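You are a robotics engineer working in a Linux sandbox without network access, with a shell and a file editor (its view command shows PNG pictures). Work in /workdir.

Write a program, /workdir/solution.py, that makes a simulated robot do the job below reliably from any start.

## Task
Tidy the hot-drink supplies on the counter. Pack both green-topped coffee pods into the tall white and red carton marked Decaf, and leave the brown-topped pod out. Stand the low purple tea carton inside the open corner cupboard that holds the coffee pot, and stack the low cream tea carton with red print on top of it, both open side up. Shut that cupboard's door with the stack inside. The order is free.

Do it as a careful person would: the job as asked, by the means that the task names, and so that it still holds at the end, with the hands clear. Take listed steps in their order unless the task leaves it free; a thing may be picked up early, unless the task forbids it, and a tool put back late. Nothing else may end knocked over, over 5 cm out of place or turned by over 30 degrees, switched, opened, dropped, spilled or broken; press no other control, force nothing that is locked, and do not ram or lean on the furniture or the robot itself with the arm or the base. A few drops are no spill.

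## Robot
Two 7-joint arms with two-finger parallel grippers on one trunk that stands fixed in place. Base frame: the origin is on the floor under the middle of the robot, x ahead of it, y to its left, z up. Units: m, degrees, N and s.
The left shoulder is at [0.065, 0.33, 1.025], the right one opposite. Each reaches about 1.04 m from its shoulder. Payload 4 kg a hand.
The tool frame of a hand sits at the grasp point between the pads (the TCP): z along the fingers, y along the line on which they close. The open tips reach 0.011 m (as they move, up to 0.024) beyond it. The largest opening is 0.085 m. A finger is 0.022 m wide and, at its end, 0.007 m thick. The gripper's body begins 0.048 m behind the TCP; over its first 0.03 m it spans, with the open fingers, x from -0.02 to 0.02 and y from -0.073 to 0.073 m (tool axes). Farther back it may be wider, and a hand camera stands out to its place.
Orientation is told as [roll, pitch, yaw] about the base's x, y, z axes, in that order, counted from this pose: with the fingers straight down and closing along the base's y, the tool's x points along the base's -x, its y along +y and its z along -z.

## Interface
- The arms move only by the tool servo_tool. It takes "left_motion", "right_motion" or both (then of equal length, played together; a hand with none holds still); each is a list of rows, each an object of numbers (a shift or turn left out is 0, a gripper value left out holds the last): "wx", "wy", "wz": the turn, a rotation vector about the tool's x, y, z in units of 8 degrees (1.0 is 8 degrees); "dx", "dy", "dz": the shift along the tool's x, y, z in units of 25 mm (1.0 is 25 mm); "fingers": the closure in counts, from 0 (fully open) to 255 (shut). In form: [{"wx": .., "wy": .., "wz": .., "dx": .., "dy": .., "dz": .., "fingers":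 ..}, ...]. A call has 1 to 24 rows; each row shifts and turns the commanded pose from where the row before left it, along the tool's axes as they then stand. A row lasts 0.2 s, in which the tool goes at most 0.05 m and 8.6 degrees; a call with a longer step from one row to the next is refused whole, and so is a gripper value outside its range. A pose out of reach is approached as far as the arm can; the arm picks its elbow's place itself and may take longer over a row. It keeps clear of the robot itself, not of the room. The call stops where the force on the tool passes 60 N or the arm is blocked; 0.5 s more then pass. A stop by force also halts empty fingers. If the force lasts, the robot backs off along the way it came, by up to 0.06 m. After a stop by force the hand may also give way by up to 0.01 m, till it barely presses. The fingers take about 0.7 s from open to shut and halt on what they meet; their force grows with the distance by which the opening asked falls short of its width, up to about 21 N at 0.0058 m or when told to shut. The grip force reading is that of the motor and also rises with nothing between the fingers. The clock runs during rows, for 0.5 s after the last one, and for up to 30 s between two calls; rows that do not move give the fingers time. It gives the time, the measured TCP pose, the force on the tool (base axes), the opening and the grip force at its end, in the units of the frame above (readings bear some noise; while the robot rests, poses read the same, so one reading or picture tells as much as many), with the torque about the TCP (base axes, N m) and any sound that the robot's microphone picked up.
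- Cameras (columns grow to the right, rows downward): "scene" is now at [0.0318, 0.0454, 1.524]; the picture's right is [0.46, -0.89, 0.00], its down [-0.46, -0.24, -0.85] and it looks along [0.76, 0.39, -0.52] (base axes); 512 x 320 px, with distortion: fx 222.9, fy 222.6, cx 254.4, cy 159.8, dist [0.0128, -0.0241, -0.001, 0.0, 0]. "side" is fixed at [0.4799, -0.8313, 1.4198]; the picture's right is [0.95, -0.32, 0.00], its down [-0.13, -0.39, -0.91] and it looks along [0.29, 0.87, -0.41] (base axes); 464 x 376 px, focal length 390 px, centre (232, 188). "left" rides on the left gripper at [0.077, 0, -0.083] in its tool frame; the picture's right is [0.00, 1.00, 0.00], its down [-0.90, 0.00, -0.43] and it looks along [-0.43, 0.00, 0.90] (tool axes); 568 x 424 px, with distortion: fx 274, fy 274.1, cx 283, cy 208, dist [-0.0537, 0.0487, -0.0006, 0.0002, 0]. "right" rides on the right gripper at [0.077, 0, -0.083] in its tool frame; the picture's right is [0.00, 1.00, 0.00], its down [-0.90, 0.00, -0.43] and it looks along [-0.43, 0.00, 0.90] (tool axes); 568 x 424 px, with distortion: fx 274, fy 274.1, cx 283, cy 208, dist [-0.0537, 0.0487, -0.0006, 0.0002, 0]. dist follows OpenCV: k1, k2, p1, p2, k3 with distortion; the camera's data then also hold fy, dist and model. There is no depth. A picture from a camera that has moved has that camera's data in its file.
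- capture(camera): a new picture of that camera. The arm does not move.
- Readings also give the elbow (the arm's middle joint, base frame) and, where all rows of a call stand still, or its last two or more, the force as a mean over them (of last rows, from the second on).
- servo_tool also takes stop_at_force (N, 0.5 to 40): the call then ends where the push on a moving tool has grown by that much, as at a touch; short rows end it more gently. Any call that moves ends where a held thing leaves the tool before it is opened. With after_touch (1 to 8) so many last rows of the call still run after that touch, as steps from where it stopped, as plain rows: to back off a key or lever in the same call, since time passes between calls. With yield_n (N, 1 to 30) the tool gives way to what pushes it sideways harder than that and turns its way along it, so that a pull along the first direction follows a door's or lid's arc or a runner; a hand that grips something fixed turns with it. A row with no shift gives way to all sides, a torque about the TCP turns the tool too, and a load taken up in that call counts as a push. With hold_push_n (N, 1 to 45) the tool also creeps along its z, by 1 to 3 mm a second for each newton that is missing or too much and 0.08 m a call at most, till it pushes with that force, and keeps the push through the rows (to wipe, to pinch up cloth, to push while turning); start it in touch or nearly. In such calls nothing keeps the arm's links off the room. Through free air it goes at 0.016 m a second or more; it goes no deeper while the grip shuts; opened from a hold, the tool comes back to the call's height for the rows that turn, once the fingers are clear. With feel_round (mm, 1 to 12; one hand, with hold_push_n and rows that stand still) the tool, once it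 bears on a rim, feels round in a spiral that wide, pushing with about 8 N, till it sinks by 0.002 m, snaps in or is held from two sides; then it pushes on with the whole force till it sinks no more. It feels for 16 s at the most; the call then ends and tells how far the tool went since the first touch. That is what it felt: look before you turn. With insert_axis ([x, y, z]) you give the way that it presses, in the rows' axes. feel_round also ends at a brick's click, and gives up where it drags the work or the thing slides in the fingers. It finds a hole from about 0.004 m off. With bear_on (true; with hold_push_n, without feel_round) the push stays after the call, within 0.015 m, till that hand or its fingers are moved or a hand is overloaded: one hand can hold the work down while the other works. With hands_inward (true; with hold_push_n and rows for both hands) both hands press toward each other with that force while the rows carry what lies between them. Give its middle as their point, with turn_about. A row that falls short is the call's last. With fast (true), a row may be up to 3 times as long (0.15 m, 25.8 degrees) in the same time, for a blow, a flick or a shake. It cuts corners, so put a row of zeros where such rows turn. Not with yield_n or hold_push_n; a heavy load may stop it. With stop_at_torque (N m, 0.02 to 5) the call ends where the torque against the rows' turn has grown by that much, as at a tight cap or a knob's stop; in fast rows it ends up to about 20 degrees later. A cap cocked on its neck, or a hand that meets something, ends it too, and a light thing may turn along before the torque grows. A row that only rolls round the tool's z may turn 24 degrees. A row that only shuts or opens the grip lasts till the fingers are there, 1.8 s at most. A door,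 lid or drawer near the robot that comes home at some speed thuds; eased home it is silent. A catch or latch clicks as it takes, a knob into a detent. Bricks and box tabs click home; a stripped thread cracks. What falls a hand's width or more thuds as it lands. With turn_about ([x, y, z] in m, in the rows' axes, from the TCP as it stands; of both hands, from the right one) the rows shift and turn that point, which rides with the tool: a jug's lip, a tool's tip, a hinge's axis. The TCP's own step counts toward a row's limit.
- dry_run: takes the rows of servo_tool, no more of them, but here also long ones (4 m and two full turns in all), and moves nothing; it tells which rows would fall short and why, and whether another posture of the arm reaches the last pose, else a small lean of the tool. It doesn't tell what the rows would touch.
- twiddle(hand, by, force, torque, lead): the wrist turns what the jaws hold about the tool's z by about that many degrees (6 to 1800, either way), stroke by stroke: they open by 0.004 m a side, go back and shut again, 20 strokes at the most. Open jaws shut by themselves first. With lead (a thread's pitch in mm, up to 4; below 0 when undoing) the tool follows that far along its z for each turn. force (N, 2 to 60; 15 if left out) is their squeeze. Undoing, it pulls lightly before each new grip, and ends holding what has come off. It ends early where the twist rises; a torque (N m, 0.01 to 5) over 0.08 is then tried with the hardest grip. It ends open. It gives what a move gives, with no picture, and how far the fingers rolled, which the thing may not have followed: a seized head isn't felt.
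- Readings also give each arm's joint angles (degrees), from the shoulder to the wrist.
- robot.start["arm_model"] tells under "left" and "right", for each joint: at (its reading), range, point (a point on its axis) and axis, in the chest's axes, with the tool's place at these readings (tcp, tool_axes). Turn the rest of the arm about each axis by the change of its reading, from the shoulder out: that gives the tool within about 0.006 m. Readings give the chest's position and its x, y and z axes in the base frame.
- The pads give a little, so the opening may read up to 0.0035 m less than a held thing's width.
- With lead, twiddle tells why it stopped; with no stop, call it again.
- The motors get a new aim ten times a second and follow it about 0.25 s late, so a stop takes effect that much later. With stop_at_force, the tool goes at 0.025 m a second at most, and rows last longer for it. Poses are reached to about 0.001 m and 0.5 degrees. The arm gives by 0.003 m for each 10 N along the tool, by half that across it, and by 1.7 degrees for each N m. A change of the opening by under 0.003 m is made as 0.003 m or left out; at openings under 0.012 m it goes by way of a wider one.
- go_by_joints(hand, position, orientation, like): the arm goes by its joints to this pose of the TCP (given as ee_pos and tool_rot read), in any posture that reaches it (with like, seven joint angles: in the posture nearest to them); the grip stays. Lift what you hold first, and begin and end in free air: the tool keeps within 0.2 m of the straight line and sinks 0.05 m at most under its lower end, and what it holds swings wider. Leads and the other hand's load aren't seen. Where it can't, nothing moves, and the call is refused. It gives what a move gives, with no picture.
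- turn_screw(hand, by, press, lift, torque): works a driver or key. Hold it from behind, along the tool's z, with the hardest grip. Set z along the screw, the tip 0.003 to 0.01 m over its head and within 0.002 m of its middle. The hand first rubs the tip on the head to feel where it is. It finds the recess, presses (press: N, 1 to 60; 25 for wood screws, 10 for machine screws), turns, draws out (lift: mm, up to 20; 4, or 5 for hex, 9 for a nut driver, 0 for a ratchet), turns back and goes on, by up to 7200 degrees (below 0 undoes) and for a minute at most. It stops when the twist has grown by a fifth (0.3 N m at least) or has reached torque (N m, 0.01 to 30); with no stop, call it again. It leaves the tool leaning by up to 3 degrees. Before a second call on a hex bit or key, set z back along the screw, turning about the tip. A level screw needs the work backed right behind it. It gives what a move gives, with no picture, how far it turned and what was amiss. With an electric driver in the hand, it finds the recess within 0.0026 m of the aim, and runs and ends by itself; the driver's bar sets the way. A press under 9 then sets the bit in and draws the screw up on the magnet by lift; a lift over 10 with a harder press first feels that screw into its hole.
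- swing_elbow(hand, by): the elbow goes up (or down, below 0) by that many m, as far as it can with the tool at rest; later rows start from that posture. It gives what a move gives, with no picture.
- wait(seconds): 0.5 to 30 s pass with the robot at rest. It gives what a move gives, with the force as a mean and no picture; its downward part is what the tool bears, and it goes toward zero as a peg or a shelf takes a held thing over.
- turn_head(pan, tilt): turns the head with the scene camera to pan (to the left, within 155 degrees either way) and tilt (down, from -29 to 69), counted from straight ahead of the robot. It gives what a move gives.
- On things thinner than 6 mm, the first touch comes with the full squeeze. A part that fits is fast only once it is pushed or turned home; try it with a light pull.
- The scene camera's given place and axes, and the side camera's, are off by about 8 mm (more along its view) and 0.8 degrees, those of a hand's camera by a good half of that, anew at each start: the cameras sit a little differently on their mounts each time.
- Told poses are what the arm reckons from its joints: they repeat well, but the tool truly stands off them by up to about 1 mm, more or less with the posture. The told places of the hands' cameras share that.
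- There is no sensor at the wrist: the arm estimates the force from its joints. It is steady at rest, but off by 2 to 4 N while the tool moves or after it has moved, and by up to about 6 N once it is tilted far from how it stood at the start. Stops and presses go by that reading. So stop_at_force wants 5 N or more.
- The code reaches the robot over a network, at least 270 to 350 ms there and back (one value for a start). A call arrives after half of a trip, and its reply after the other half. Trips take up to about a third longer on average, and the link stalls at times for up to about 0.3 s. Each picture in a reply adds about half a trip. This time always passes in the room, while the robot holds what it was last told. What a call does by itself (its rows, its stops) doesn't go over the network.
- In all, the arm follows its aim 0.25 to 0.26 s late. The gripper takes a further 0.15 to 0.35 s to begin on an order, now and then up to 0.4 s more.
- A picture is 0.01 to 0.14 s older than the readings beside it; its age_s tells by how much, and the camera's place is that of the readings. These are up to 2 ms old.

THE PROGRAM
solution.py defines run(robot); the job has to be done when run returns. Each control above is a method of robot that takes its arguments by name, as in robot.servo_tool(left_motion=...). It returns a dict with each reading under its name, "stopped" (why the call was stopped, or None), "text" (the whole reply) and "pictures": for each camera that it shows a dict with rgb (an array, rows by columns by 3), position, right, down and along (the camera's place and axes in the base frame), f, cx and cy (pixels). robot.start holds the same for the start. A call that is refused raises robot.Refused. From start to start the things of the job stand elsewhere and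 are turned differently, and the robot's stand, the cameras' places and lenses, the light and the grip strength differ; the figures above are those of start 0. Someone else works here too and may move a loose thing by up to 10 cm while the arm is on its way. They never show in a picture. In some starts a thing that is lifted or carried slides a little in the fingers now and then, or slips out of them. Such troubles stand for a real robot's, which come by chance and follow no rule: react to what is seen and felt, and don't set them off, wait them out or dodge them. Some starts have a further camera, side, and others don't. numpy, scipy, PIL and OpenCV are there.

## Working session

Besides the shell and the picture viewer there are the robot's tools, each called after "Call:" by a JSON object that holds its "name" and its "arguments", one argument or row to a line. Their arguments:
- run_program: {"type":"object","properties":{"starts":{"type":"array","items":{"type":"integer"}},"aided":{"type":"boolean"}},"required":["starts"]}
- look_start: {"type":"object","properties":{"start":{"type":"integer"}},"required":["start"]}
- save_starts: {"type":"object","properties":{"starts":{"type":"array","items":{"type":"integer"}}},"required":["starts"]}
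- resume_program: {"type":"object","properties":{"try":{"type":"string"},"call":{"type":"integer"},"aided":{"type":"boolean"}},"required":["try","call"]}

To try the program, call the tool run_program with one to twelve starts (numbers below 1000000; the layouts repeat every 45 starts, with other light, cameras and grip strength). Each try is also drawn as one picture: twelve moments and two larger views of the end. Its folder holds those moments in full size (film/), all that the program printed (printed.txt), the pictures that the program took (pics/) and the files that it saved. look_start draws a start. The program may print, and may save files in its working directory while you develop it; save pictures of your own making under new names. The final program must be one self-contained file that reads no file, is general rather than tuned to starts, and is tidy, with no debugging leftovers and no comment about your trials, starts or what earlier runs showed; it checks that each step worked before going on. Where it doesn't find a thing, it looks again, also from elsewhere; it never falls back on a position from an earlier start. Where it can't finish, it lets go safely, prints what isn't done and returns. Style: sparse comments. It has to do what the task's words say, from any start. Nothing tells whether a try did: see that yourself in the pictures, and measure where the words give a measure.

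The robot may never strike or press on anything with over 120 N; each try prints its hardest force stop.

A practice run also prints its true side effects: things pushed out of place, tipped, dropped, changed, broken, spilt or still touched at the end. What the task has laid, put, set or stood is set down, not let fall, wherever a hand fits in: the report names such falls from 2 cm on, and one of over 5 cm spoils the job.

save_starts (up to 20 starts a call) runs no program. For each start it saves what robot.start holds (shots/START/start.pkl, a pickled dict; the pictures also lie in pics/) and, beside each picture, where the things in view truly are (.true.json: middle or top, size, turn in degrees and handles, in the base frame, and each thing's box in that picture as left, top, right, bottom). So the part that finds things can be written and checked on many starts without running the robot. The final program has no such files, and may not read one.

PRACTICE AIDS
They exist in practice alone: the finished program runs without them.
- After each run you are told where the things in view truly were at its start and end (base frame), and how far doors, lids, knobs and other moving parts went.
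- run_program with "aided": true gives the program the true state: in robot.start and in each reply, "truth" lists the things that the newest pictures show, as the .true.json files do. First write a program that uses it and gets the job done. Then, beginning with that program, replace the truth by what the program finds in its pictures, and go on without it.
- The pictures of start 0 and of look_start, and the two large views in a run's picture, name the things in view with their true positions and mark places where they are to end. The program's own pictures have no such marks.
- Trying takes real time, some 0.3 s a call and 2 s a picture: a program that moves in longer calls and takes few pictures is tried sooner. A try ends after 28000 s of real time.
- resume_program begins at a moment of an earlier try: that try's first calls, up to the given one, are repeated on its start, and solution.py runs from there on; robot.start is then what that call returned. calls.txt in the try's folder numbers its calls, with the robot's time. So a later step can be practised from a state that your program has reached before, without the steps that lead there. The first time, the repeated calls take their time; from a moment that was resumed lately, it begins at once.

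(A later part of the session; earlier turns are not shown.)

```bash
cd /workdir; cat src/g_job.py
```

```text
class Mover:
    """Takes the arms from place to place, and their cameras to where they can see."""

    def __init__(self, body, scene, planner):
        self.body, self.scene, self.planner = body, scene, planner

    def travel(self, hand, way, space, path, by_joints):
        """Leads the hand along the path if the arm can trail after it, else goes joint by joint."""
        body, trace = self.body, space.arm.trace(path, 0.022, 0.09)
        end, least, strain = space.track(path[:1], [trace])
        wanted, stopped = min(0.02, space.room(path).min() - 0.004), None
        if not by_joints and least[0] > wanted and strain[0] < 1 and self.planner.works_from(hand, way, end[0]):
            stopped = body.follow(hand, trace)
        else:
            for q in space.corners(path):
                stopped = body.swing(hand, q)
                if stopped or abs(body.posture(hand) - q).max() > 0.25:
                    break
        if stopped and "nothing moved" not in stopped:
            raise Failed(f"the {hand} arm was {stopped}")
        return self.planner.works_from(hand, way, body.posture(hand))

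    def glide(self, hand, goal, step=0.015):
        stopped = self.body.glide(hand, goal, step)
        if stopped:
            raise Failed(f"the {hand} hand was {stopped}")

    def touch(self, hand, goal, force, step=0.005):
        """Goes toward the goal until something is in the way; tells how far short of it that was."""
        if self.body.glide(hand, goal, step, stop_at_force=force) is None:
            return None
        return self.body.pose(hand).gap(goal)[0]

    def reach(self, hand, ways):
        """Takes the empty hand to the start of the first way that it can get to."""
        space, tries = self.planner.space(hand, self.body.opening(hand), actual=True), 0
        for way, margin in itertools.product(ways[:4], (0.03, 0.02, 0.012, 0.012)):
            path = space.route(self.body.posture(hand), way.first, margin)
            if path is None and margin < 0.02 and not tries:
                path = way.path
            if path is not None:
                if self.travel(hand, way, space, path, tries % 2):
                    return way
                tries += 1
        raise Failed(f"there is no free way for the {hand} arm")

    def rise(self, hand):
        """Takes the hand up and back from whatever lies round it."""
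        tool, q = self.body.pose(hand), self.body.posture(hand)[None]
        space = self.planner.space(hand, self.body.opening(hand), actual=True)
        space.loose = []
        for up, back in ((0.1, 0.03), (0.065, 0.08), (0.035, 0.12)):
            legs = [tool.shifted(up * UP), tool.shifted(up * UP - back * ahead_of(tool))]
            if space.track(q, [legs])[1][0] > min(0.005, space.room(q)[0] - 0.003):
                for leg in legs:
                    self.body.glide(hand, leg)
                return

    def park(self, hand):
        planner = self.planner
        if planner.parkings[hand] and abs(self.body.posture(hand) - planner.rests[hand]).max() > 0.05:
            self.reach(hand, planner.parkings[hand])
            planner.rests[hand] = self.body.posture(hand)

    def view(self, target, facing, pitch, distance=0.4):
        """A picture of the target, taken as nearly from the given direction as an arm can."""
        options = [(ways[0].cost, hand, ways) for hand in HANDS
                   for ways in [self.planner.viewpoints(hand, target, facing, distance, np.radians(pitch))] if ways]
        for _, hand, ways in sorted(options, key=lambda option: option[0]):
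            try:
                self.park(other_hand(hand))
                self.reach(hand, ways)
            except Failed as failure:
                print(failure)
                continue
            self.body.set_jaws(hand, FULL_OPENING)
            return [self.scene.look(hand)]
        return []

    def survey(self, stations):
        worktop = self.scene.room.worktop
        return [view for x, y, z, swerve, pitch in stations
                for view in self.view(worktop((x, y, COUNTER_Z + z)), worktop.yaw + np.radians(swerve), pitch)]

    def view_cupboard(self):
        cupboard = self.scene.room.cupboard
        return [view for swerve, x in ((25, 0.03), (-5, 0.0))
                for view in self.view(cupboard((x, -0.04, 0.99)), cupboard.yaw + np.radians(swerve), 15)]


class Handler(Mover):
    """Picks things up and sets them down."""
    held = None

    def squeeze(self, hand, grip):
        """Shuts the jaws in small steps, so that they hold firmly without crushing."""
        body = self.body
        if grip.widths[1] < 0.012:
            return body.set_jaws(hand, 0)
        for opening in np.arange(min(body.asked[hand] - 0.0034, grip.widths[1]), grip.widths[0] - 0.008, -0.0034):
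            body.set_jaws(hand, opening)
            # The force peaks briefly at the first touch, before the jaws are set any tighter than the thing.
            if body.grip_force(hand) > 10.5 and body.opening(hand) > opening + 0.002:
                return

    def holds(self, hand, grip):
        return self.body.grip_force(hand) > 2.5 and grip.widths[0] < self.body.opening(hand) < grip.widths[1]

    def disturbed(self, hand, thing, refine):
        planned, views = thing.pose, [self.scene.look(hand)]
        return self.scene.follow_up(views, thing, refine) | self.scene.watch(views, thing) or planned.gap(thing.pose)[1] > 0.15

    def pick(self, hand, thing, way):
        """Takes hold of the thing and lifts it; gives up without a touch if things are not where they were."""
        body, scene, grip = self.body, self.scene, way.aim
        seat = grip.tool.inv() * thing.pose
        body.set_jaws(hand, grip.jaws)
        self.reach(hand, [way])
        if self.disturbed(hand, thing, True):
            return False
        stand_off, above, tool, lifted = pick_poses(thing.pose * seat.inv())
        self.glide(hand, above)
        try:
            if self.disturbed(hand, thing, False):
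                self.glide(hand, stand_off)
                return False
            if self.touch(hand, tool, 10) is not None:
                raise Failed(f"the fingers met something on their way to the {thing.name}")
            view = scene.look(hand)
            if scene.follow_up([view], thing, False):
                raise Failed(f"the {thing.name} is not between the fingers")
            marks, seat = imprint(view, thing), body.pose(hand).inv() * thing.pose
            self.squeeze(hand, grip)
            if not self.holds(hand, grip):
                raise Failed(f"the jaws did not close properly on the {thing.name}")
        except Failed:
            body.set_jaws(hand, grip.jaws)
            self.rise(hand)
            raise
        self.held = Hold(hand, thing, grip, marks, seat, seat, seat)
        self.glide(hand, lifted, 0.01)
        return True

    def check_hold(self, may_tilt=False):
        """Updates where the held thing sits between the fingers; gives the picture with it blanked out."""
        held, body = self.held, self.body
        hand, thing = held.hand, held.thing
        tool = body.pose(hand)
        thing.pose = tool * held.seat
        if not self.holds(hand, held.grip):
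            raise Failed(f"the {thing.name} has slipped out of the fingers")
        if body.grip_force(hand) < 8:
            self.squeeze(hand, held.grip)
        view = self.scene.look(hand)
        seen, score = track(held.marks, view, tool, held.seen)
        if score > 0.13:
            held.seen, pose = seen, tool * seen
            level = turn(np.cross(pose.R[:, 2], thing.pose.R[:, 2]))
            thing.pose = Pose(pose.p, thing.pose.R) if thing.is_pod else Pose(tool.p + level @ (pose.p - tool.p), level @ pose.R)
            held.seat = tool.inv() * thing.pose
        slid, tilted = held.taken.gap(held.seat)[0] > 0.018, held.taken.gap(held.seen)[1] > 0.16
        if not (thing.is_pod or may_tilt) and (slid or tilted or score < 0.1):
            raise Failed(f"the {thing.name} has shifted in the fingers")
        view.hide((tool * held.seen)(SHAPES[thing.kind].points))
        return [view]

    def bring(self, goal, planned=None):
        """Carries the held thing to the goal's stand-off."""
        body, hand, thing, tries = self.body, self.held.hand, self.held.thing, 0
        for way in (way for near in (planned, body.posture(hand)) if near is not None
                    for way in self.planner.places(hand, thing, body.pose(hand), goal, near)[:3]):
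            thing.pose = body.pose(hand) * self.held.seat
            space, path = self.planner.carry(hand, thing, body.pose(hand), body.posture(hand), way.first)
            if path is not None:
                if self.travel(hand, way, space, path, tries % 2):
                    return way
                tries += 1
        raise Failed(f"there is no way to carry the {thing.name}")

    def glance(self):
        """Turns the hand aside for a picture past the carton that it holds."""
        hand, thing = self.held.hand, self.held.thing
        tool = self.body.pose(hand)
        space = self.planner.space(hand, FULL_OPENING, [thing], thing.balls(tool))
        for angle in np.radians((-28, 28, -18, 18)):
            aside = spun(tool, tool.p, angle)
            if space.track(self.body.posture(hand)[None], [[aside]])[1][0] > 0.01:
                self.glide(hand, aside)
                views = self.check_hold()
                self.glide(hand, tool)
                return views
        return []

    def descend(self, hand, tool, beyond):
        """Lowers the hand until something bears it; tells how far above the tool's pose, or None if nothing did."""
        for force in (5, 8):
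            short = self.touch(hand, tool.shifted(-beyond * UP), force, 0.004)
            if short is None or short < beyond + 0.004:
                break
        return None if short is None else short - beyond

    def place(self, goal, planned):
        held, body, scene = self.held, self.body, self.scene
        hand, thing = held.hand, held.thing
        scene.watch(self.check_hold(), thing)
        for _ in range(4):
            way, before, planned = self.bring(goal, planned), goal.frame, None
            views = self.check_hold() + (self.glance() if goal.hidden else [])
            moved = scene.watch(views, thing, goal.support)
            if goal.support:
                scene.follow_up(views, goal.support)
            spot = goal.frame * before.inv() * way.aim
            stand_off, above, tool, clear = goal.poses(spot * held.seat.inv())
            shift, twist = way.poses[2].gap(tool)
            if not moved and shift < 0.015 and twist < 0.15:
                break
        else:
            raise Failed(f"the {thing.name} could not be lined up")
        self.glide(hand, above, 0.012)
        try:
            views = self.check_hold(may_tilt=True)
            if goal.support and not goal.hidden and scene.follow_up(views, goal.support, False):
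                raise Failed(f"the {goal.support.name} has been moved")
            stand_off, above, tool, clear = goal.poses(spot * held.seat.inv())
            self.glide(hand, above)
            short = self.descend(hand, tool, 0.03 if goal.rests else 0)
            if short is None and goal.rests and self.holds(hand, held.grip):
                raise Failed(f"nothing bears the {thing.name}")
            if short is not None and short > (0.02 if goal.rests else 0.008):
                raise Failed(f"the {thing.name} met something before it was down")
            if not goal.rests and scene.follow_up(self.check_hold(), goal.support, False):
                raise Failed(f"the {goal.support.name} has been moved")
        except Failed:
            for pose in (above.shifted(0.012 * UP), stand_off):
                body.glide(hand, pose, 0.012)
            raise
        thing.pose = spot
        body.set_jaws(hand, held.grip.jaws if goal.rests else goal.jaws)
        self.held = None
        self.glide(hand, clear)
        self.glide(hand, Pose(np.r_[stand_off.p[:2], clear.p[2]], clear.R))

    def let_go(self):
        """Sets down whatever is still held, on free worktop, and takes the hand away."""
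        if self.held is None:
            return
        held, body, planner = self.held, self.body, self.planner
        hand, thing = held.hand, held.thing
        thing.pose = body.pose(hand) * held.seat
        if self.holds(hand, held.grip) and not planner.free_below(thing):
            try:
                self.bring(OnWorktop(self.scene, planner.refuges(thing)))
            except Failed as failure:
                print(failure)
        thing.pose = body.pose(hand) * held.seat
        if self.holds(hand, held.grip):
            self.descend(hand, body.pose(hand).shifted((COUNTER_Z + thing.size[2] / 2 - thing.pose.p[2]) * UP), 0.03)
        self.held = None
        body.set_jaws(hand, held.grip.jaws)
        self.rise(hand)
        self.scene.lose(thing)


class Job(Handler):
    def __init__(self, robot):
        body = Body(robot)
        scene = Scene(body)
        super().__init__(body, scene, Planner(body, scene))
        self.packed, self.shut = 0, False

    def get_bearings(self):
        """Finds the furniture and calibrates the cameras; gives the pictures of the worktop and the cupboard."""
        body, scene = self.body, self.scene
        views = scene.views({camera: picture for camera, picture in body.robot.start["pictures"].items() if camera != "side"})
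        for angle in (0.5, -1.0, None):
            if scene.locate_room(views):
                break
            if angle is None:
                raise Failed("the cupboard could not be found")
            for hand in HANDS:
                self.glide(hand, spun(body.pose(hand), body.pose(hand).p, angle))
                views.append(scene.look(hand))
        self.planner.choose_rests()
        around = self.survey(STATIONS)
        scene.settle_room(views + around)
        inside = self.view_cupboard()
        scene.settle_room(inside)
        return around + inside

    def missing(self):
        scene = self.scene
        return ([kind + " carton" for kind in ("purple", "cream", "decaf") if not scene.find(kind)]
                + ["green pod"] * (2 - self.packed - len(scene.all("green"))))

    def take_stock(self, views):
        self.scene.take_stock(views, 2 - self.packed)
        if self.missing() or not self.scene.find("brown"):
            self.scene.take_stock(views + self.survey(MORE_STATIONS), 2 - self.packed)
        self.packed = min(self.packed, 2 - len(self.scene.all("green")))

    def stack_stands(self):
        purple, cream = self.scene.find("purple"), self.scene.find("cream")
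        return purple and cream and self.scene.on_shelf(purple) and self.scene.on_shelf(cream) and self.scene.stacked(cream, purple)

    def left_to_do(self):
        """The things that are not yet where they belong, each with its goal if that is ready."""
        scene = self.scene
        todo = [(pod, IntoDecaf(scene)) for pod in scene.all("green") if scene.find("decaf")]
        purple, cream = scene.find("purple"), scene.find("cream")
        if purple and not scene.on_shelf(purple):
            if cream and cream.pose.p[2] > purple.top[2]:
                return todo + [(cream, None)]
            return todo + [(purple, OnShelf(scene, self.planner.stack_headings()))] + ([(cream, None)] if cream else [])
        return todo + ([(cream, OnPurple(scene))] if purple and cream and not self.stack_stands() else [])

    def next_move(self, todo):
        """A move straight to a goal, or else to a place from which the goal can be reached."""
        planner = self.planner
        for thing, goal in todo:
            plan = goal and planner.transfer(thing, planner.firm_grips, goal)
            if plan:
                return thing, goal, plan
        for thing, goal in todo:
            stations = planner.stations(thing, goal or OnShelf(self.scene, [0]))
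            plan = stations and planner.transfer(thing, planner.any_grips, OnWorktop(self.scene, stations))
            if plan:
                return thing, OnWorktop(self.scene, stations), plan
        return None

    def move(self, thing, goal, plan):
        scene, (hand, way) = self.scene, plan
        self.park(other_hand(hand))
        if not self.pick(hand, thing, way):
            return
        self.place(goal, way.sequel)
        views = [scene.look(hand)]
        if goal.rests:
            scene.follow_up(views, thing)
            return
        scene.things.remove(thing)
        self.packed += 1
        stray = scene.stray_pod(views)
        if stray:
            scene.things.append(stray)
            self.packed -= 1
        scene.follow_up(views, goal.support)

    def tidy(self):
        self.take_stock(self.get_bearings())
        checked, dead_ends = True, 0
        for _ in range(36):
            todo = self.left_to_do()
            if checked and not todo:
                break
            move = self.next_move(todo)
            if move:
                checked = False
                try:
                    self.move(*move)
                    continue
                except Failed as failure:
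                    print(failure)
                    self.let_go()
            elif todo:
                dead_ends += 1
                if dead_ends > 3:
                    break
            self.take_stock(self.survey(STATIONS) + self.view_cupboard())
            checked = True
        if self.stack_stands():
            self.shut_door()

    def push_door(self):
        body, room = self.body, self.scene.room
        for hand in HANDS:
            self.park(hand)
        hand, way = self.planner.door_stroke()
        stroke = way.aim
        body.set_jaws(hand, 0)
        self.reach(hand, [way])
        self.glide(hand, stroke.pose(room, stroke.start, 0.012), 0.008)
        body.sounds = ""
        angles = np.arange(stroke.start, max(stroke.end, np.radians(7)), -np.radians(1.5))
        stopped = body.follow(hand, [stroke.pose(room, angle) for angle in angles])
        for force in (12, 24, 42) if stroke.end == 0 and not stopped else ():
            if "click" not in body.sounds:
                self.touch(hand, stroke.pose(room, 0, -0.025), force, 0.003)
        room.door_angle = min(np.linspace(0, stroke.start, 100), key=lambda angle: stroke.pose(room, angle).gap(body.pose(hand))[0])
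        body.glide(hand, stroke.pose(room, room.door_angle, 0.06))

    def shut_door(self):
        room = self.scene.room
        for _ in range(5):
            try:
                self.push_door()
            except Failed as failure:
                print(failure)
            pushed = room.door_angle
            views = self.view(room.cupboard((0, -0.04, 0.99)), room.cupboard.yaw + 0.2, 15)
            seen = self.scene.door_angle(views) if views else pushed
            room.door_angle = seen if seen is not None else pushed if pushed > 0.6 else DOOR_OPEN
            self.shut = max(pushed, room.door_angle) < 0.05
            if self.shut:
                return

    def finish(self):
        """Clears the hands and says what is not done."""
        try:
            self.let_go()
            for hand in self.planner.rests:
                self.park(hand)
        except (Failed, self.body.robot.Refused) as failure:
            print(failure)
        undone = [f"the {name} was not found" for name in self.missing()]
        undone += ["a green pod is not in the Decaf carton"] * (2 - self.packed)
        undone += [] if self.stack_stands() else ["the tea cartons are not stacked in the cupboard"]
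        undone += [] if self.shut else ["the cupboard's door is not shut"]
        print("Not done: " + "; ".join(undone) if undone else "Done.")


def run(robot):
    job = Job(robot)
    try:
        job.tidy()
    except (Failed, robot.Refused) as failure:
        print(failure)
    finally:
        job.finish()
```

Call:
{"name": "run_program", "arguments": {
  "starts": [5,14,26,1,2,3,4,6,7,9,10,11],
  "aided": true
}}

```text
start 5: the simulator could not run this start; take another

start 14: the program ran to its end; ended at 654 s after 206 calls; force stops 0; side effects: tea box broken; picture: runs/020_start14/film.png
truly, at the start (base frame, m): decaf coffee pod middle [0.559, 0.112, 0.91], turned 177.0 degrees; coffee pod box middle [0.784, -0.107, 0.965], turned 102.0 degrees; decaf coffee pod middle [0.571, -0.107, 0.91], turned -48.0 degrees; tea box middle [0.772, 0.225, 0.929], turned 86.0 degrees; appliance garage top [0.757, 0.775, 0.91], turned -45.0 degrees; tea box middle [0.9, 0.149, 0.929], turned 41.0 degrees; appliance garage door middle [0.338, 0.635, 1.098], turned to 95.0 degrees (shut 0.0, open 95.0); microwave start button middle [0.325, 0.597, 1.385], slid to -0.0 (shut 0.0, open 0.002); microwave stop button middle [0.281, 0.597, 1.385], slid to -0.0 (shut 0.0, open 0.002); microwave time dial middle [0.303, 0.588, 1.507], turned to 0.0 degrees (shut 0.0, open 330.0)
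truly, at the end (base frame, m): decaf coffee pod middle [0.78, -0.11, 0.953], turned 157.0 degrees; coffee pod box middle [0.784, -0.107, 0.965], turned 102.0 degrees; decaf coffee pod middle [0.774, -0.114, 0.913], turned -2.0 degrees; tea box middle [0.734, 0.679, 0.947], turned 45.0 degrees; appliance garage top [0.757, 0.775, 0.91], turned -45.0 degrees; tea box middle [0.733, 0.679, 1.028], turned 44.0 degrees; appliance garage door middle [0.616, 0.633, 1.098], turned to -0.0 degrees (shut 0.0, open 95.0); microwave start button middle [0.325, 0.597, 1.385], slid to -0.0 (shut 0.0, open 0.002); microwave stop button middle [0.281, 0.597, 1.385], slid to -0.0 (shut 0.0, open 0.002); microwave time dial middle [0.303, 0.588, 1.507], turned to 0.0 degrees (shut 0.0, open 330.0); microwave door middle [0.024, 0.613, 1.5], turned to 0.0 degrees (shut 0.0, open 100.0)
truly, parts that move: appliance garage door turns from 0 (shut) to 95 (open) degrees: 95 at the start, -0 to 95 on the way, -0 at the end; microwave start button slides from 0 (shut) to 2 (open) mm: -0 at the start, -0 to -0 on the way, -0 at the end; microwave stop button slides from 0 (shut) to 2 (open) mm: -0 at the start, -0 to -0 on the way, -0 at the end; microwave time dial turns from 0 (shut) to 330 (open) degrees: 0 at the start, 0 to 0 on the way, 0 at the end; utensil cabinet top drawer slides from 0 (shut) to 390 (open) mm: 0 at the start, 0 to 0 on the way, 0 at the end; microwave door turns from 0 (shut) to 100 (open) degrees: 0 at the start, 0 to 0 on the way, 0 at the end; gas range front left knob turns from 0 (shut) to 160 (open) degrees: 0 at the start, 0 to 0 on the way, 0 at the end; corner cabinet drawer slides from 0 (shut) to 380 (open) mm: 0 at the start, 0 to 0 on the way, 0 at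 the end
t230 r1153] move purple carton OnWorktop left 60 0.04 1.09
[76 t239 r1171]    follow purple m5.5 e[0 0 0]0 
[78 t242 r1178]    low merit purple -5.7 e[  6 -60   0]1
the purple carton is no longer where it was
[104 t342 r1618] stock 9 views; decaf [ 0.32 -0.39  0.96] e[0 0 0]0; cream [ 0.44 -0.13  0.93] e[-2  0  0]-1; brown [ 0.3  -0.53  0.91] e[-2  1  0]; purple [0.3  0.01 0.93] e[-1  1  0]-0
[104 t342 r1620] move purple carton OnWorktop left 60 0.04 1.17
[107 t358 r1649]    follow purple m4.2 e[-1  1  0]-0 
[109 t362 r1656]    follow purple m4.6 e[-1  1  0]-0 
[111 t366 r1664]    follow purple m4.9 e[-1  1  0]-0 
[112 t368 r1668]    squeeze 0.0024 37.9
[114 t370 r1677]    hold s0.26 e[0 1 0]-0 F38 slid 4 turned 1
[118 t381 r1708]    hold s0.22 e[1 0 0]0 F38 slid 3 turned 1
[120 t384 r1718]    hold s0.23 e[1 0 0]-0 F38 slid 3 turned 1
[122 t389 r1731]    descend 3
[126 t395 r1743]    follow purple m3.3 e[ 1 -1  0]0 
[126 t395 r1744] move purple carton OnShelf left 32 0.085 0.49
[129 t405 r1762]    follow purple m6.0 e[ 0 -1  0]0 
[131 t408 r1767]    follow purple m8.2 e[ 0 -1  0]0 
[133 t413 r1776]    follow purple m3.8 e[ 0 -1  0]0 
[137 t420 r1790]    heard crack
[138 t422 r1794]    squeeze 0.0595 20.4
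[140 t424 r1802]    hold s0.37 e[ 0  2 -3]0 F21 slid 4 turned 1
[142 t430 r1817]    hold s0.34 e[-1  1 -3]0 F20 slid 4 turned 1
[144 t435 r1829]    hold s0.33 e[-1  2 -4]-0 F21 slid 3 turned 1
[146 t442 r1840]    descend -5
[150 t450 r1853]    follow purple m6.7 e[-2 -1  2]-0 
[150 t450 r1854] move cream carton OnPurple left 25 0.085 0.62
[153 t459 r1866]    follow cream m4.9 e[-1 -1  0]-1 
[155 t462 r2112]    follow cream m5.0 e[-1 -1  0]-1 
[157 t496 r2119]    follow cream m3.6 e[-1 -1  0]-1 
[160 t502 r2128]    squeeze 0.0648 14.8
[162 t504 r2134]    hold s0.42 e[ 0 -1  1]-0 tilt3 F15 slid 4 turned 3
[165 t517 r2162]    hold s0.38 e[0 0 2]-0 tilt3 F15 slid 4 turned 3
[167 t521 r2171]    hold s0.33 e[ 0 -1  1]0 tilt3 F15 slid 4 turned 3
[168 t526 r2180]    follow purple m6.5 e[-2 -1  2]-1 
[170 t530 r2190]    hold s0.42 e[-1 -1  1]-1 tilt3 F15 slid 4 turned 3
[172 t536 r2200]    descend 0
[176 t543 r2213]    follow cream m6.2 e[-2 -2 -1]0 
[197 t608 r2324] stock 9 views; decaf [ 0.32 -0.39  0.96] e[0 0 0]0; cream [0.27 0.4  1.03] e[-2  0 -1]1; brown [ 0.3  -0.53  0.91] e[-1  1  0]; purple [0.27 0.39 0.95] e[-5 -6  2]1
[198 t616 r2338] door left [0.   0.65 0.   1.2  0.  ]
Not done: the cupboard's door is not shut
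[206 t654 r2419] CUT
[206 t654 r2419] end

start 26: the program did not end by itself; ended at 439 s after 139 calls; force stops 0; side effects: none; picture: runs/020_start26/film.png
truly, at the start (base frame, m): decaf coffee pod middle [0.573, -0.25, 0.91], turned -38.0 degrees; coffee pod box middle [0.811, -0.019, 0.965], turned 34.0 degrees; decaf coffee pod middle [0.543, -0.074, 0.91], turned -30.0 degrees; tea box middle [0.91, 0.07, 0.929], turned -90.0 degrees; appliance garage top [0.757, 0.724, 0.91], turned -45.0 degrees; tea box middle [0.705, 0.149, 0.929], turned 67.0 degrees; appliance garage door middle [0.338, 0.585, 1.098], turned to 95.0 degrees (shut 0.0, open 95.0); microwave start button middle [0.326, 0.547, 1.385], slid to -0.0 (shut 0.0, open 0.002)
truly, at the end (base frame, m): decaf coffee pod middle [0.669, -0.238, 0.911], turned -79.0 degrees; coffee pod box middle [0.811, -0.019, 0.965], turned 34.0 degrees; decaf coffee pod middle [0.815, -0.021, 0.913], turned 28.0 degrees; tea box middle [0.569, -0.052, 0.929], turned -179.0 degrees; appliance garage top [0.757, 0.724, 0.91], turned -45.0 degrees; tea box middle [0.705, 0.149, 0.929], turned 67.0 degrees; appliance garage door middle [0.338, 0.585, 1.098], turned to 95.0 degrees (shut 0.0, open 95.0); utensil cabinet top drawer middle [0.664, -0.138, 0.763], slid to 0.0 (shut 0.0, open 0.39); dark roast coffee pod middle [0.79, -0.3, 0.91], turned -90.0 degrees
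truly, parts that move: appliance garage door turns from 0 (shut) to 95 (open) degrees: 95 at the start, 95 to 95 on the way, 95 at the end; microwave start button slides from 0 (shut) to 2 (open) mm: -0 at the start, -0 to -0 on the way, -0 at the end; corner cabinet drawer slides from 0 (shut) to 380 (open) mm: 0 at the start, 0 to 0 on the way, 0 at the end; utensil cabinet top drawer slides from 0 (shut) to 390 (open) mm: 0 at the start, 0 to 0 on the way, 0 at the end; microwave door turns from 0 (shut) to 100 (open) degrees: 0 at the start, 0 to 0 on the way, 0 at the end; gas range front left knob turns from 0 (shut) to 160 (open) degrees: 0 at the start, 0 to 0 on the way, 0 at the end; utensil cabinet middle drawer slides from 0 (shut) to 390 (open) mm: 0 at the start, 0 to 0 on the way, 0 at the end
e[ 0 -1  0]1; brown [ 0.32 -0.53  0.91] e[ 1 -2  0]; green [ 0.1  -0.48  0.91] e[ 1 -2  0]; green [ 0.07 -0.3   0.91] e[ 1 -1  0]
[24 t72 r381] move green pod IntoDecaf left 28 0.078 0.46
[28 t84 r409]    follow green m7.3 e[ 0 -1  0] 
[30 t88 r417]    follow green m7.1 e[ 0 -1  0] 
[32 t93 r429]    follow green m5.9 e[ 0 -1  0] 
[35 t129 r888]    squeeze 0.0479 17.2
[37 t132 r897]    hold s0.37 e[ 0 -1  0] F17 slid 1 turned 0
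the left arm was stopped in row 4 (left hand): the held thing left the tool; the commanded pose is now the measured one
[63 t206 r1054] stock 9 views; decaf [ 0.34 -0.25  0.96] e[ 1 -1  0]-1; purple [ 0.44 -0.16  0.93] e[2 0 0]-0; cream [ 0.24 -0.08  0.93] e[ 1 -1  0]1; brown [ 0.32 -0.53  0.91] e[ 2 -2  0]; green [ 0.07 -0.3   0.91] e[ 1 -1  0]
[81 t302 r1495] stock 16 views; decaf [ 0.34 -0.25  0.96] e[ 1 -1  0]-1; purple [ 0.44 -0.16  0.93] e[ 1 -1  0]1; cream [ 0.24 -0.08  0.93] e[ 0 -1  0]0; brown [ 0.32 -0.53  0.91] e[ 1 -1  0]; green [ 0.07 -0.3   0.91] e[ 1 -1  0]
[81 t302 r1497] move green pod IntoDecaf left 28 0.078 0.56
[85 t328 r1550]    follow green m7.1 e[ 0 -1  0] 
[87 t331 r1557]    follow green m6.9 e[ 0 -1  0] 
[89 t335 r1567]    follow green m5.5 e[ 0 -1  0] 
[92 t342 r1579]    squeeze 0.0485 18.2
[94 t344 r1586]    hold s0.38 e[ 0 -1 -1] F19 slid 2 turned 0
[102 t361 r1631]    hold s0.36 e[-1 -1  3] F19 slid 4 turned 0
[102 t361 r1632]    follow decaf m2.9 e[ 0 -2  0]-1 
[104 t366 r1644]    hold s0.35 e[-2 -2  2] F19 slid 5 turned 0
[104 t366 r1644]    low merit decaf 1.1 e[ 0 -2  0]-1
[104 t366 r1644]    follow decaf m1.1 e[ 0 -2  0]-1 
[106 t372 r1657]    descend None
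[107 t372 r1659]    hold s0.34 e[-1 -1  2] F18 slid 4 turned 0
[107 t372 r1659]    low merit decaf 0.6 e[ 0 -2  0]-1
[107 t372 r1659]    follow decaf m0.6 e[ 0 -2  0]-1 
[108 t375 r1665]    heard thud
[111 t379 r1674]    follow decaf m4.6 e[ 1 -2  0]-1 
[111 t379 r1677] move purple carton OnWorktop left 45 0.04 1.41
[114 t388 r1694]    follow purple m6.5 e[0 0 0]-0 
[116 t391 r1699]    follow purple m3.6 e[0 0 0]-0 
[118 t396 r1707]    follow purple m3.0 e[0 0 0]-0 
[119 t399 r1711]    squeeze 0.002 35.3
[121 t401 r1719]    hold s0.28 e[ 0  0 -1]-1 tilt3 F35 slid 1 turned 0
[129 t420 r1766]    hold s0.21 e[0 1 2]-1 tilt3 F35 slid 1 turned 2
[131 t423 r1773]    hold s0.21 e[0 0 2]-1 tilt3 F35 slid 2 turned 3
[134 t430 r1786]    descend 5
[138 t435 r1795]    follow purple m4.3 e[1 0 0]0 
[138 t435 r1796] move purple carton OnShelf left 39 0.085 0.48

start 1: the program did not end by itself; ended at 223 s after 76 calls; force stops 0; side effects: none; picture: runs/020_start1/film.png
truly, at the start (base frame, m): decaf coffee pod middle [0.548, -0.235, 0.91], turned -140.0 degrees; coffee pod box middle [0.903, -0.041, 0.965], turned 73.0 degrees; decaf coffee pod middle [0.841, -0.26, 0.91], turned -67.0 degrees; tea box middle [0.887, 0.144, 0.929], turned 170.0 degrees; appliance garage top [0.757, 0.724, 0.91], turned -45.0 degrees; tea box middle [0.657, 0.002, 0.929], turned 133.0 degrees; appliance garage door middle [0.338, 0.585, 1.098], turned to 95.0 degrees (shut 0.0, open 95.0); microwave start button middle [0.326, 0.547, 1.385], slid to -0.0 (shut 0.0, open 0.002); microwave stop button middle [0.282, 0.547, 1.385], slid to -0.0 (shut 0.0, open 0.002); microwave time dial middle [0.304, 0.538, 1.507], turned to 0.0 degrees (shut 0.0, open 330.0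)
truly, at the end (base frame, m): decaf coffee pod middle [0.548, -0.235, 0.91], turned -140.0 degrees; coffee pod box middle [0.903, -0.041, 0.965], turned 73.0 degrees; decaf coffee pod middle [0.834, -0.035, 0.911], turned -93.0 degrees; tea box middle [0.887, 0.144, 0.929], turned 170.0 degrees; appliance garage top [0.757, 0.724, 0.91], turned -45.0 degrees; tea box middle [0.657, 0.002, 0.929], turned 133.0 degrees; appliance garage door middle [0.338, 0.585, 1.098], turned to 95.0 degrees (shut 0.0, open 95.0); utensil cabinet top drawer middle [0.664, -0.138, 0.763], slid to 0.0 (shut 0.0, open 0.39)
truly, parts that move: appliance garage door turns from 0 (shut) to 95 (open) degrees: 95 at the start, 95 to 95 on the way, 95 at the end; microwave start button slides from 0 (shut) to 2 (open) mm: -0 at the start, -0 to -0 on the way, -0 at the end; microwave stop button slides from 0 (shut) to 2 (open) mm: -0 at the start, -0 to -0 on the way, -0 at the end; microwave time dial turns from 0 (shut) to 330 (open) degrees: 0 at the start, 0 to 0 on the way, 0 at the end; utensil cabinet top drawer slides from 0 (shut) to 390 (open) mm: 0 at the start, 0 to 0 on the way, 0 at the end; microwave door turns from 0 (shut) to 100 (open) degrees: 0 at the start, 0 to 0 on the way, 0 at the end; gas range front left knob turns from 0 (shut) to 160 (open) degrees: 0 at the start, 0 to 0 on the way, 0 at the end; corner cabinet drawer slides from 0 (shut) to 380 (open) mm: 0 at the start, 0 to 0 on the way, 0 at the end
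[19 t53 r154] room e [ 2. -4.] -0.2
[24 t79 r331] room e [1. 2.] 0.0
[24 t79 r757] stock 9 views; decaf [ 0.44 -0.27  0.96] e[ 0 -1  0]0; purple [ 0.42 -0.08  0.93] e[ 0 -1  0]-1; cream [ 0.19 -0.23  0.93] e[-1 -1  0]-0; brown [ 0.24 -0.57  0.91] e[-1 -1  0]; green [ 0.38 -0.49  0.91] e[-1 -1  0]; green [ 0.08 -0.46  0.91] e[-1 -1  0]
[24 t79 r759] move green pod IntoDecaf left 20 0.078 0.58
[28 t91 r782]    follow green m8.1 e[-1 -1  0] 
[30 t94 r788]    follow green m6.4 e[-1 -1  0] 
[32 t98 r796]    follow green m6.7 e[-1 -1  0] 
[35 t104 r807]    squeeze 0.0484 17.2
[37 t106 r815]    hold s0.46 e[-1  0  0] F18 slid 1 turned 0
[39 t112 r833]    hold s0.43 e[-1 -1 -1] F17 slid 1 turned 0
[39 t112 r833]    follow decaf m2.0 e[ 1 -2  0]-0 
[41 t117 r845]    hold s0.46 e[-1 -1  1] F18 slid 1 turned 0
[41 t117 r845]    low merit decaf 0.3 e[ 1 -2  0]-0
[41 t117 r845]    follow decaf m0.3 e[ 1 -2  0]-0 
[43 t123 r860]    descend None
[44 t123 r862]    hold s0.46 e[-1 -1  1] F17 slid 1 turned 0
[44 t123 r863]    follow decaf m1.4 e[20 -1  0]2 MOVED
the decaf carton has been moved
[49 t141 r911]    descend 59
[74 t208 r1059] stock 9 views; decaf [ 0.44 -0.27  0.96] e[ 0 -1  0]-0; purple [ 0.42 -0.09  0.93] e[ 0 -2  0]-1; cream [ 0.19 -0.23  0.93] e[-1 -1  0]0; brown [ 0.24 -0.57  0.91] e[-1 -1  0]; green [ 0.08 -0.46  0.91] e[-1 -1  0]

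start 2: the program ran to its end; ended at 657 s after 207 calls; force stops 0; side effects: none; picture: runs/020_start2/film.png
truly, at the start (base frame, m): decaf coffee pod middle [0.596, -0.127, 0.91], turned 161.0 degrees; coffee pod box middle [0.662, -0.224, 0.965], turned 86.0 degrees; decaf coffee pod middle [0.856, -0.318, 0.91], turned 119.0 degrees; tea box middle [0.945, 0.022, 0.929], turned -40.0 degrees; appliance garage top [0.807, 0.775, 0.91], turned -45.0 degrees; tea box middle [0.638, 0.113, 0.929], turned -174.0 degrees; appliance garage door middle [0.388, 0.635, 1.098], turned to 95.0 degrees (shut 0.0, open 95.0); microwave start button middle [0.375, 0.597, 1.385], slid to -0.0 (shut 0.0, open 0.002)
truly, at the end (base frame, m): decaf coffee pod middle [0.656, -0.227, 0.913], turned -122.0 degrees; coffee pod box middle [0.662, -0.224, 0.965], turned 86.0 degrees; decaf coffee pod middle [0.654, -0.208, 0.953], turned 80.0 degrees; tea box middle [0.788, 0.681, 0.947], turned 46.0 degrees; appliance garage top [0.807, 0.775, 0.91], turned -45.0 degrees; tea box middle [0.782, 0.677, 1.027], turned -135.0 degrees; appliance garage door middle [0.666, 0.633, 1.098], turned to -0.0 degrees (shut 0.0, open 95.0); microwave start button middle [0.375, 0.597, 1.385], slid to -0.0 (shut 0.0, open 0.002)
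truly, parts that move: appliance garage door turns from 0 (shut) to 95 (open) degrees: 95 at the start, -0 to 95 on the way, -0 at the end; microwave start button slides from 0 (shut) to 2 (open) mm: -0 at the start, -0 to -0 on the way, -0 at the end; utensil cabinet top drawer slides from 0 (shut) to 390 (open) mm: 0 at the start, 0 to 0 on the way, 0 at the end; gas range front left knob turns from 0 (shut) to 160 (open) degrees: 0 at the start, 0 to 0 on the way, 0 at the end; corner cabinet drawer slides from 0 (shut) to 380 (open) mm: 0 at the start, 0 to 0 on the way, 0 at the end; utensil cabinet middle drawer slides from 0 (shut) to 390 (open) mm: 0 at the start, 0 to 0 on the way, 0 at the end; baking cabinet drawer slides from 0 (shut) to 390 (open) mm: 0 at the start, 0 to 0 on the way, 0 at the end
34 e[ 0 -1 -1] F20 slid 1 turned 0
[70 t217 r1107]    follow decaf m2.6 e[ 1 -1  0]-0 
[72 t223 r1124]    descend None
[73 t223 r1126]    hold s0.32 e[ 0 -1 -1] F19 slid 1 turned 0
[73 t223 r1127]    follow decaf m1.8 e[ 1 -1  0]-0 
[77 t231 r1145]    follow decaf m3.4 e[1 0 0]0 
[77 t231 r1146] move purple carton OnShelf left 39 0.085 0.42
[82 t279 r1464]    follow purple m8.7 e[ 0 -1  0]0 
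[84 t282 r1472]    follow purple m4.0 e[ 0 -1  0]0 
[86 t286 r1483]    follow purple m5.4 e[ 0 -1  0]0 
[90 t296 r1506]    squeeze 0.064 12.6
[92 t298 r1514]    hold s0.39 e[ 0 -1  0]0 F12 slid 1 turned 0
[95 t307 r1543]    hold s0.27 e[0 0 1]-0 F13 slid 1 turned 0
the purple carton has slipped out of the fingers
[100 t324 r1588]    descend 22
[124 t394 r1716] stock 9 views; decaf [ 0.15 -0.5   0.96] e[2 0 0]0; cream [ 0.12 -0.17  0.93] e[ 1 -1  0]1; brown [ 0.24 -0.59  0.91] e[ 0 -1  0]; purple [0.14 0.27 0.93] e[ 2 -1  0]0
[124 t394 r1717] move purple carton OnShelf left 39 0.085 0.10
[126 t406 r1733]    follow purple m7.6 e[ 2 -1  0]-0 
[128 t408 r1739]    follow purple m2.9 e[ 2 -1  0]-0 
[130 t413 r1746]    follow purple m4.3 e[ 2 -1  0]-0 
[134 t422 r1763]    squeeze 0.064 12.6
[136 t425 r1770]    hold s0.41 e[0 0 1]-0 F12 slid 1 turned 0
[138 t428 r1777]    hold s0.40 e[ 1 -1  0]0 F12 slid 1 turned 0
[140 t434 r1788]    hold s0.39 e[ 1 -1  1]0 F12 slid 1 turned 0
[142 t440 r2000]    descend -1
[146 t477 r2068]    follow purple m7.7 e[ 0 -3  2]-1 
[146 t477 r2069] move cream carton OnPurple left 39 0.085 0.11
[148 t484 r2080]    follow cream m5.7 e[ 0 -1  0]1 
[150 t488 r2086]    follow cream m4.3 e[ 0 -1  0]1 
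[152 t493 r2092]    follow cream m4.6 e[ 0 -1  0]1 
[156 t500 r2104]    squeeze 0.0644 15.0
[158 t502 r2111]    hold s0.43 e[ 0 -2 -2]1 F15 slid 2 turned 0
[160 t510 r2127]    hold s0.38 e[3 1 1]1 tilt6 F15 slid 7 turned 4
[162 t514 r2136]    hold s0.38 e[3 0 1]-0 tilt6 F16 slid 7 turned 4
[163 t518 r2143]    follow purple m7.4 e[ 0 -3  2]-1 
[165 t522 r2156]    hold s0.34 e[3 1 1]0 tilt5 F15 slid 7 turned 4
[167 t528 r2168]    descend -4
[171 t536 r2182]    follow cream m7.6 e[2 0 0]0 
[193 t597 r2287] stock 9 views; decaf [ 0.15 -0.5   0.96] e[ 1 -1  0]1; cream [0.27 0.4  1.03] e[2 0 0]-0; brown [ 0.24 -0.59  0.91] e[ 0 -1  0]; purple [0.27 0.39 0.95] e[ -4 -10   2]1
[194 t606 r2303] door left [0.   0.65 0.   1.2  0.  ]
[202 t643 r2377]    heard click
[203 t646 r2381] door at 0.0
[206 t651 r2391] door seen 0.017453292519943295
Done.
[207 t656 r2400] end

start 3: the program ran to its end; ended at 529 s after 162 calls; force stops 0; side effects: none; picture: runs/020_start3/film.png
truly, at the start (base frame, m): decaf coffee pod middle [0.55, -0.274, 0.91], turned -12.0 degrees; coffee pod box middle [0.906, -0.441, 0.965], turned 142.0 degrees; decaf coffee pod middle [0.704, -0.261, 0.91], turned -127.0 degrees; tea box middle [0.848, -0.295, 0.929], turned 117.0 degrees; appliance garage top [0.757, 0.724, 0.91], turned -45.0 degrees; tea box middle [0.667, 0.033, 0.929], turned -45.0 degrees; appliance garage door middle [0.338, 0.585, 1.098], turned to 95.0 degrees (shut 0.0, open 95.0); microwave start button middle [0.326, 0.547, 1.385], slid to -0.0 (shut 0.0, open 0.002); microwave stop button middle [0.282, 0.547, 1.385], slid to -0.0 (shut 0.0, open 0.002)
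truly, at the end (base frame, m): decaf coffee pod middle [0.915, -0.448, 0.953], turned -10.0 degrees; coffee pod box middle [0.906, -0.441, 0.965], turned 142.0 degrees; decaf coffee pod middle [0.902, -0.439, 0.913], turned -163.0 degrees; tea box middle [0.734, 0.623, 0.947], turned -136.0 degrees; appliance garage top [0.757, 0.724, 0.91], turned -45.0 degrees; tea box middle [0.734, 0.622, 1.028], turned 44.0 degrees; appliance garage door middle [0.616, 0.583, 1.098], turned to -0.0 degrees (shut 0.0, open 95.0); microwave start button middle [0.326, 0.547, 1.385], slid to -0.0 (shut 0.0, open 0.002); microwave stop button middle [0.282, 0.547, 1.385], slid to -0.0 (shut 0.0, open 0.002); microwave door middle [0.024, 0.563, 1.5], turned to 0.0 degrees (shut 0.0, open 100.0)
truly, parts that move: appliance garage door turns from 0 (shut) to 95 (open) degrees: 95 at the start, -0 to 95 on the way, -0 at the end; microwave start button slides from 0 (shut) to 2 (open) mm: -0 at the start, -0 to -0 on the way, -0 at the end; microwave stop button slides from 0 (shut) to 2 (open) mm: -0 at the start, -0 to -0 on the way, -0 at the end; utensil cabinet top drawer slides from 0 (shut) to 390 (open) mm: 0 at the start, 0 to 0 on the way, 0 at the end; microwave door turns from 0 (shut) to 100 (open) degrees: 0 at the start, 0 to 0 on the way, 0 at the end; gas range front left knob turns from 0 (shut) to 160 (open) degrees: 0 at the start, 0 to 0 on the way, 0 at the end; corner cabinet drawer slides from 0 (shut) to 380 (open) mm: 0 at the start, 0 to 0 on the way, 0 at the end; utensil cabinet middle drawer slides from 0 (shut) to 390 (open) mm: 0 at the start, 0 to 0 on the way, 0 at the end
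hold s0.35 e[-1  0  2] F18 slid 1 turned 0
[46 t152 r960]    follow decaf m2.9 e[0 0 0]-0 
[47 t156 r967]    heard thud
[50 t160 r977]    follow decaf m4.0 e[0 0 0]-1 
[50 t160 r979] move green pod IntoDecaf right 48 0.078 0.32
[53 t170 r995]    follow green m4.8 e[-1 -1  0] 
[55 t172 r1001]    follow green m3.8 e[-1 -1  0] 
[57 t177 r1010]    follow green m2.6 e[-1 -1  0] 
[60 t183 r1020]    squeeze 0.0484 18.0
[62 t185 r1028]    hold s0.35 e[-1  0  0] F17 slid 1 turned 0
[64 t192 r1050]    hold s0.33 e[-1  0  0] F18 slid 1 turned 0
[64 t192 r1050]    follow decaf m3.9 e[0 0 0]-1 
[66 t197 r1064]    hold s0.34 e[-1  0  1] F18 slid 1 turned 0
[66 t197 r1065]    low merit decaf 0.8 e[0 0 0]-1
[66 t197 r1065]    follow decaf m0.8 e[0 0 0]-1 
[68 t203 r1080]    descend None
[69 t203 r1091]    hold s0.33 e[-1  1  2] F18 slid 1 turned 0
[69 t203 r1092]    follow decaf m1.3 e[0 0 0]-1 
[70 t209 r1098]    heard thud
[73 t214 r1109]    follow decaf m3.8 e[0 0 0]-1 
[73 t214 r1111] move purple carton OnShelf left 25 0.085 1.61
[78 t238 r1157]    follow purple m10.0 e[1 1 0]-0 
[80 t241 r1163]    follow purple m6.5 e[1 1 0]-0 
[82 t245 r1174]    follow purple m4.7 e[1 1 0]-0 
[85 t251 r1185]    squeeze 0.0644 14.1
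[87 t253 r1194]    hold s0.48 e[ 1  1 -1]0 F14 slid 2 turned 0
[90 t265 r1234]    hold s0.39 e[-2  1 -1]-0 F14 slid 2 turned 0
[92 t270 r1560]    hold s0.39 e[-1  1 -2]-0 F14 slid 2 turned 0
[94 t306 r1579]    descend -4
[98 t313 r1596]    follow purple m8.1 e[-2 -1  2]0 
[98 t313 r1597] move cream carton OnPurple left 39 0.085 0.26
[100 t320 r1608]    follow cream m8.3 e[0 1 0]0 
[102 t322 r1613]    follow cream m5.9 e[0 1 0]0 
[104 t327 r1621]    follow cream m4.7 e[0 1 0]0 
[107 t334 r1635]    squeeze 0.0648 15.6
[109 t335 r1645]    hold s0.50 e[ 0  1 -1]0 F16 slid 2 turned 0
[112 t345 r1675]    hold s0.42 e[-2  0 -2]1 F15 slid 2 turned 1
[114 t350 r1688]    hold s0.40 e[ 0 -1 -2]0 F15 slid 2 turned 1
[115 t353 r1696]    follow purple m6.8 e[-1 -2  2]-0 
[117 t358 r1711]    hold s0.41 e[-1  0 -3]1 F15 slid 2 turned 1
[119 t363 r1724]    descend -1
[123 t371 r1739]    follow cream m6.5 e[-2 -1 -1]-0 
[147 t440 r1853] stock 9 views; decaf [ 0.45 -0.67  0.96] e[ 0 -1  0]-1; purple [0.27 0.4  0.95] e[-4 -4  2]1; cream [0.27 0.4  1.03] e[-1  0 -1]-0; brown [ 0.25 -0.7   0.91] e[-1 -1  0]
[148 t449 r1866] door left [0.   0.65 1.57 1.2  0.  ]
[157 t514 r2176]    heard click
[158 t516 r2179] door at 0.0
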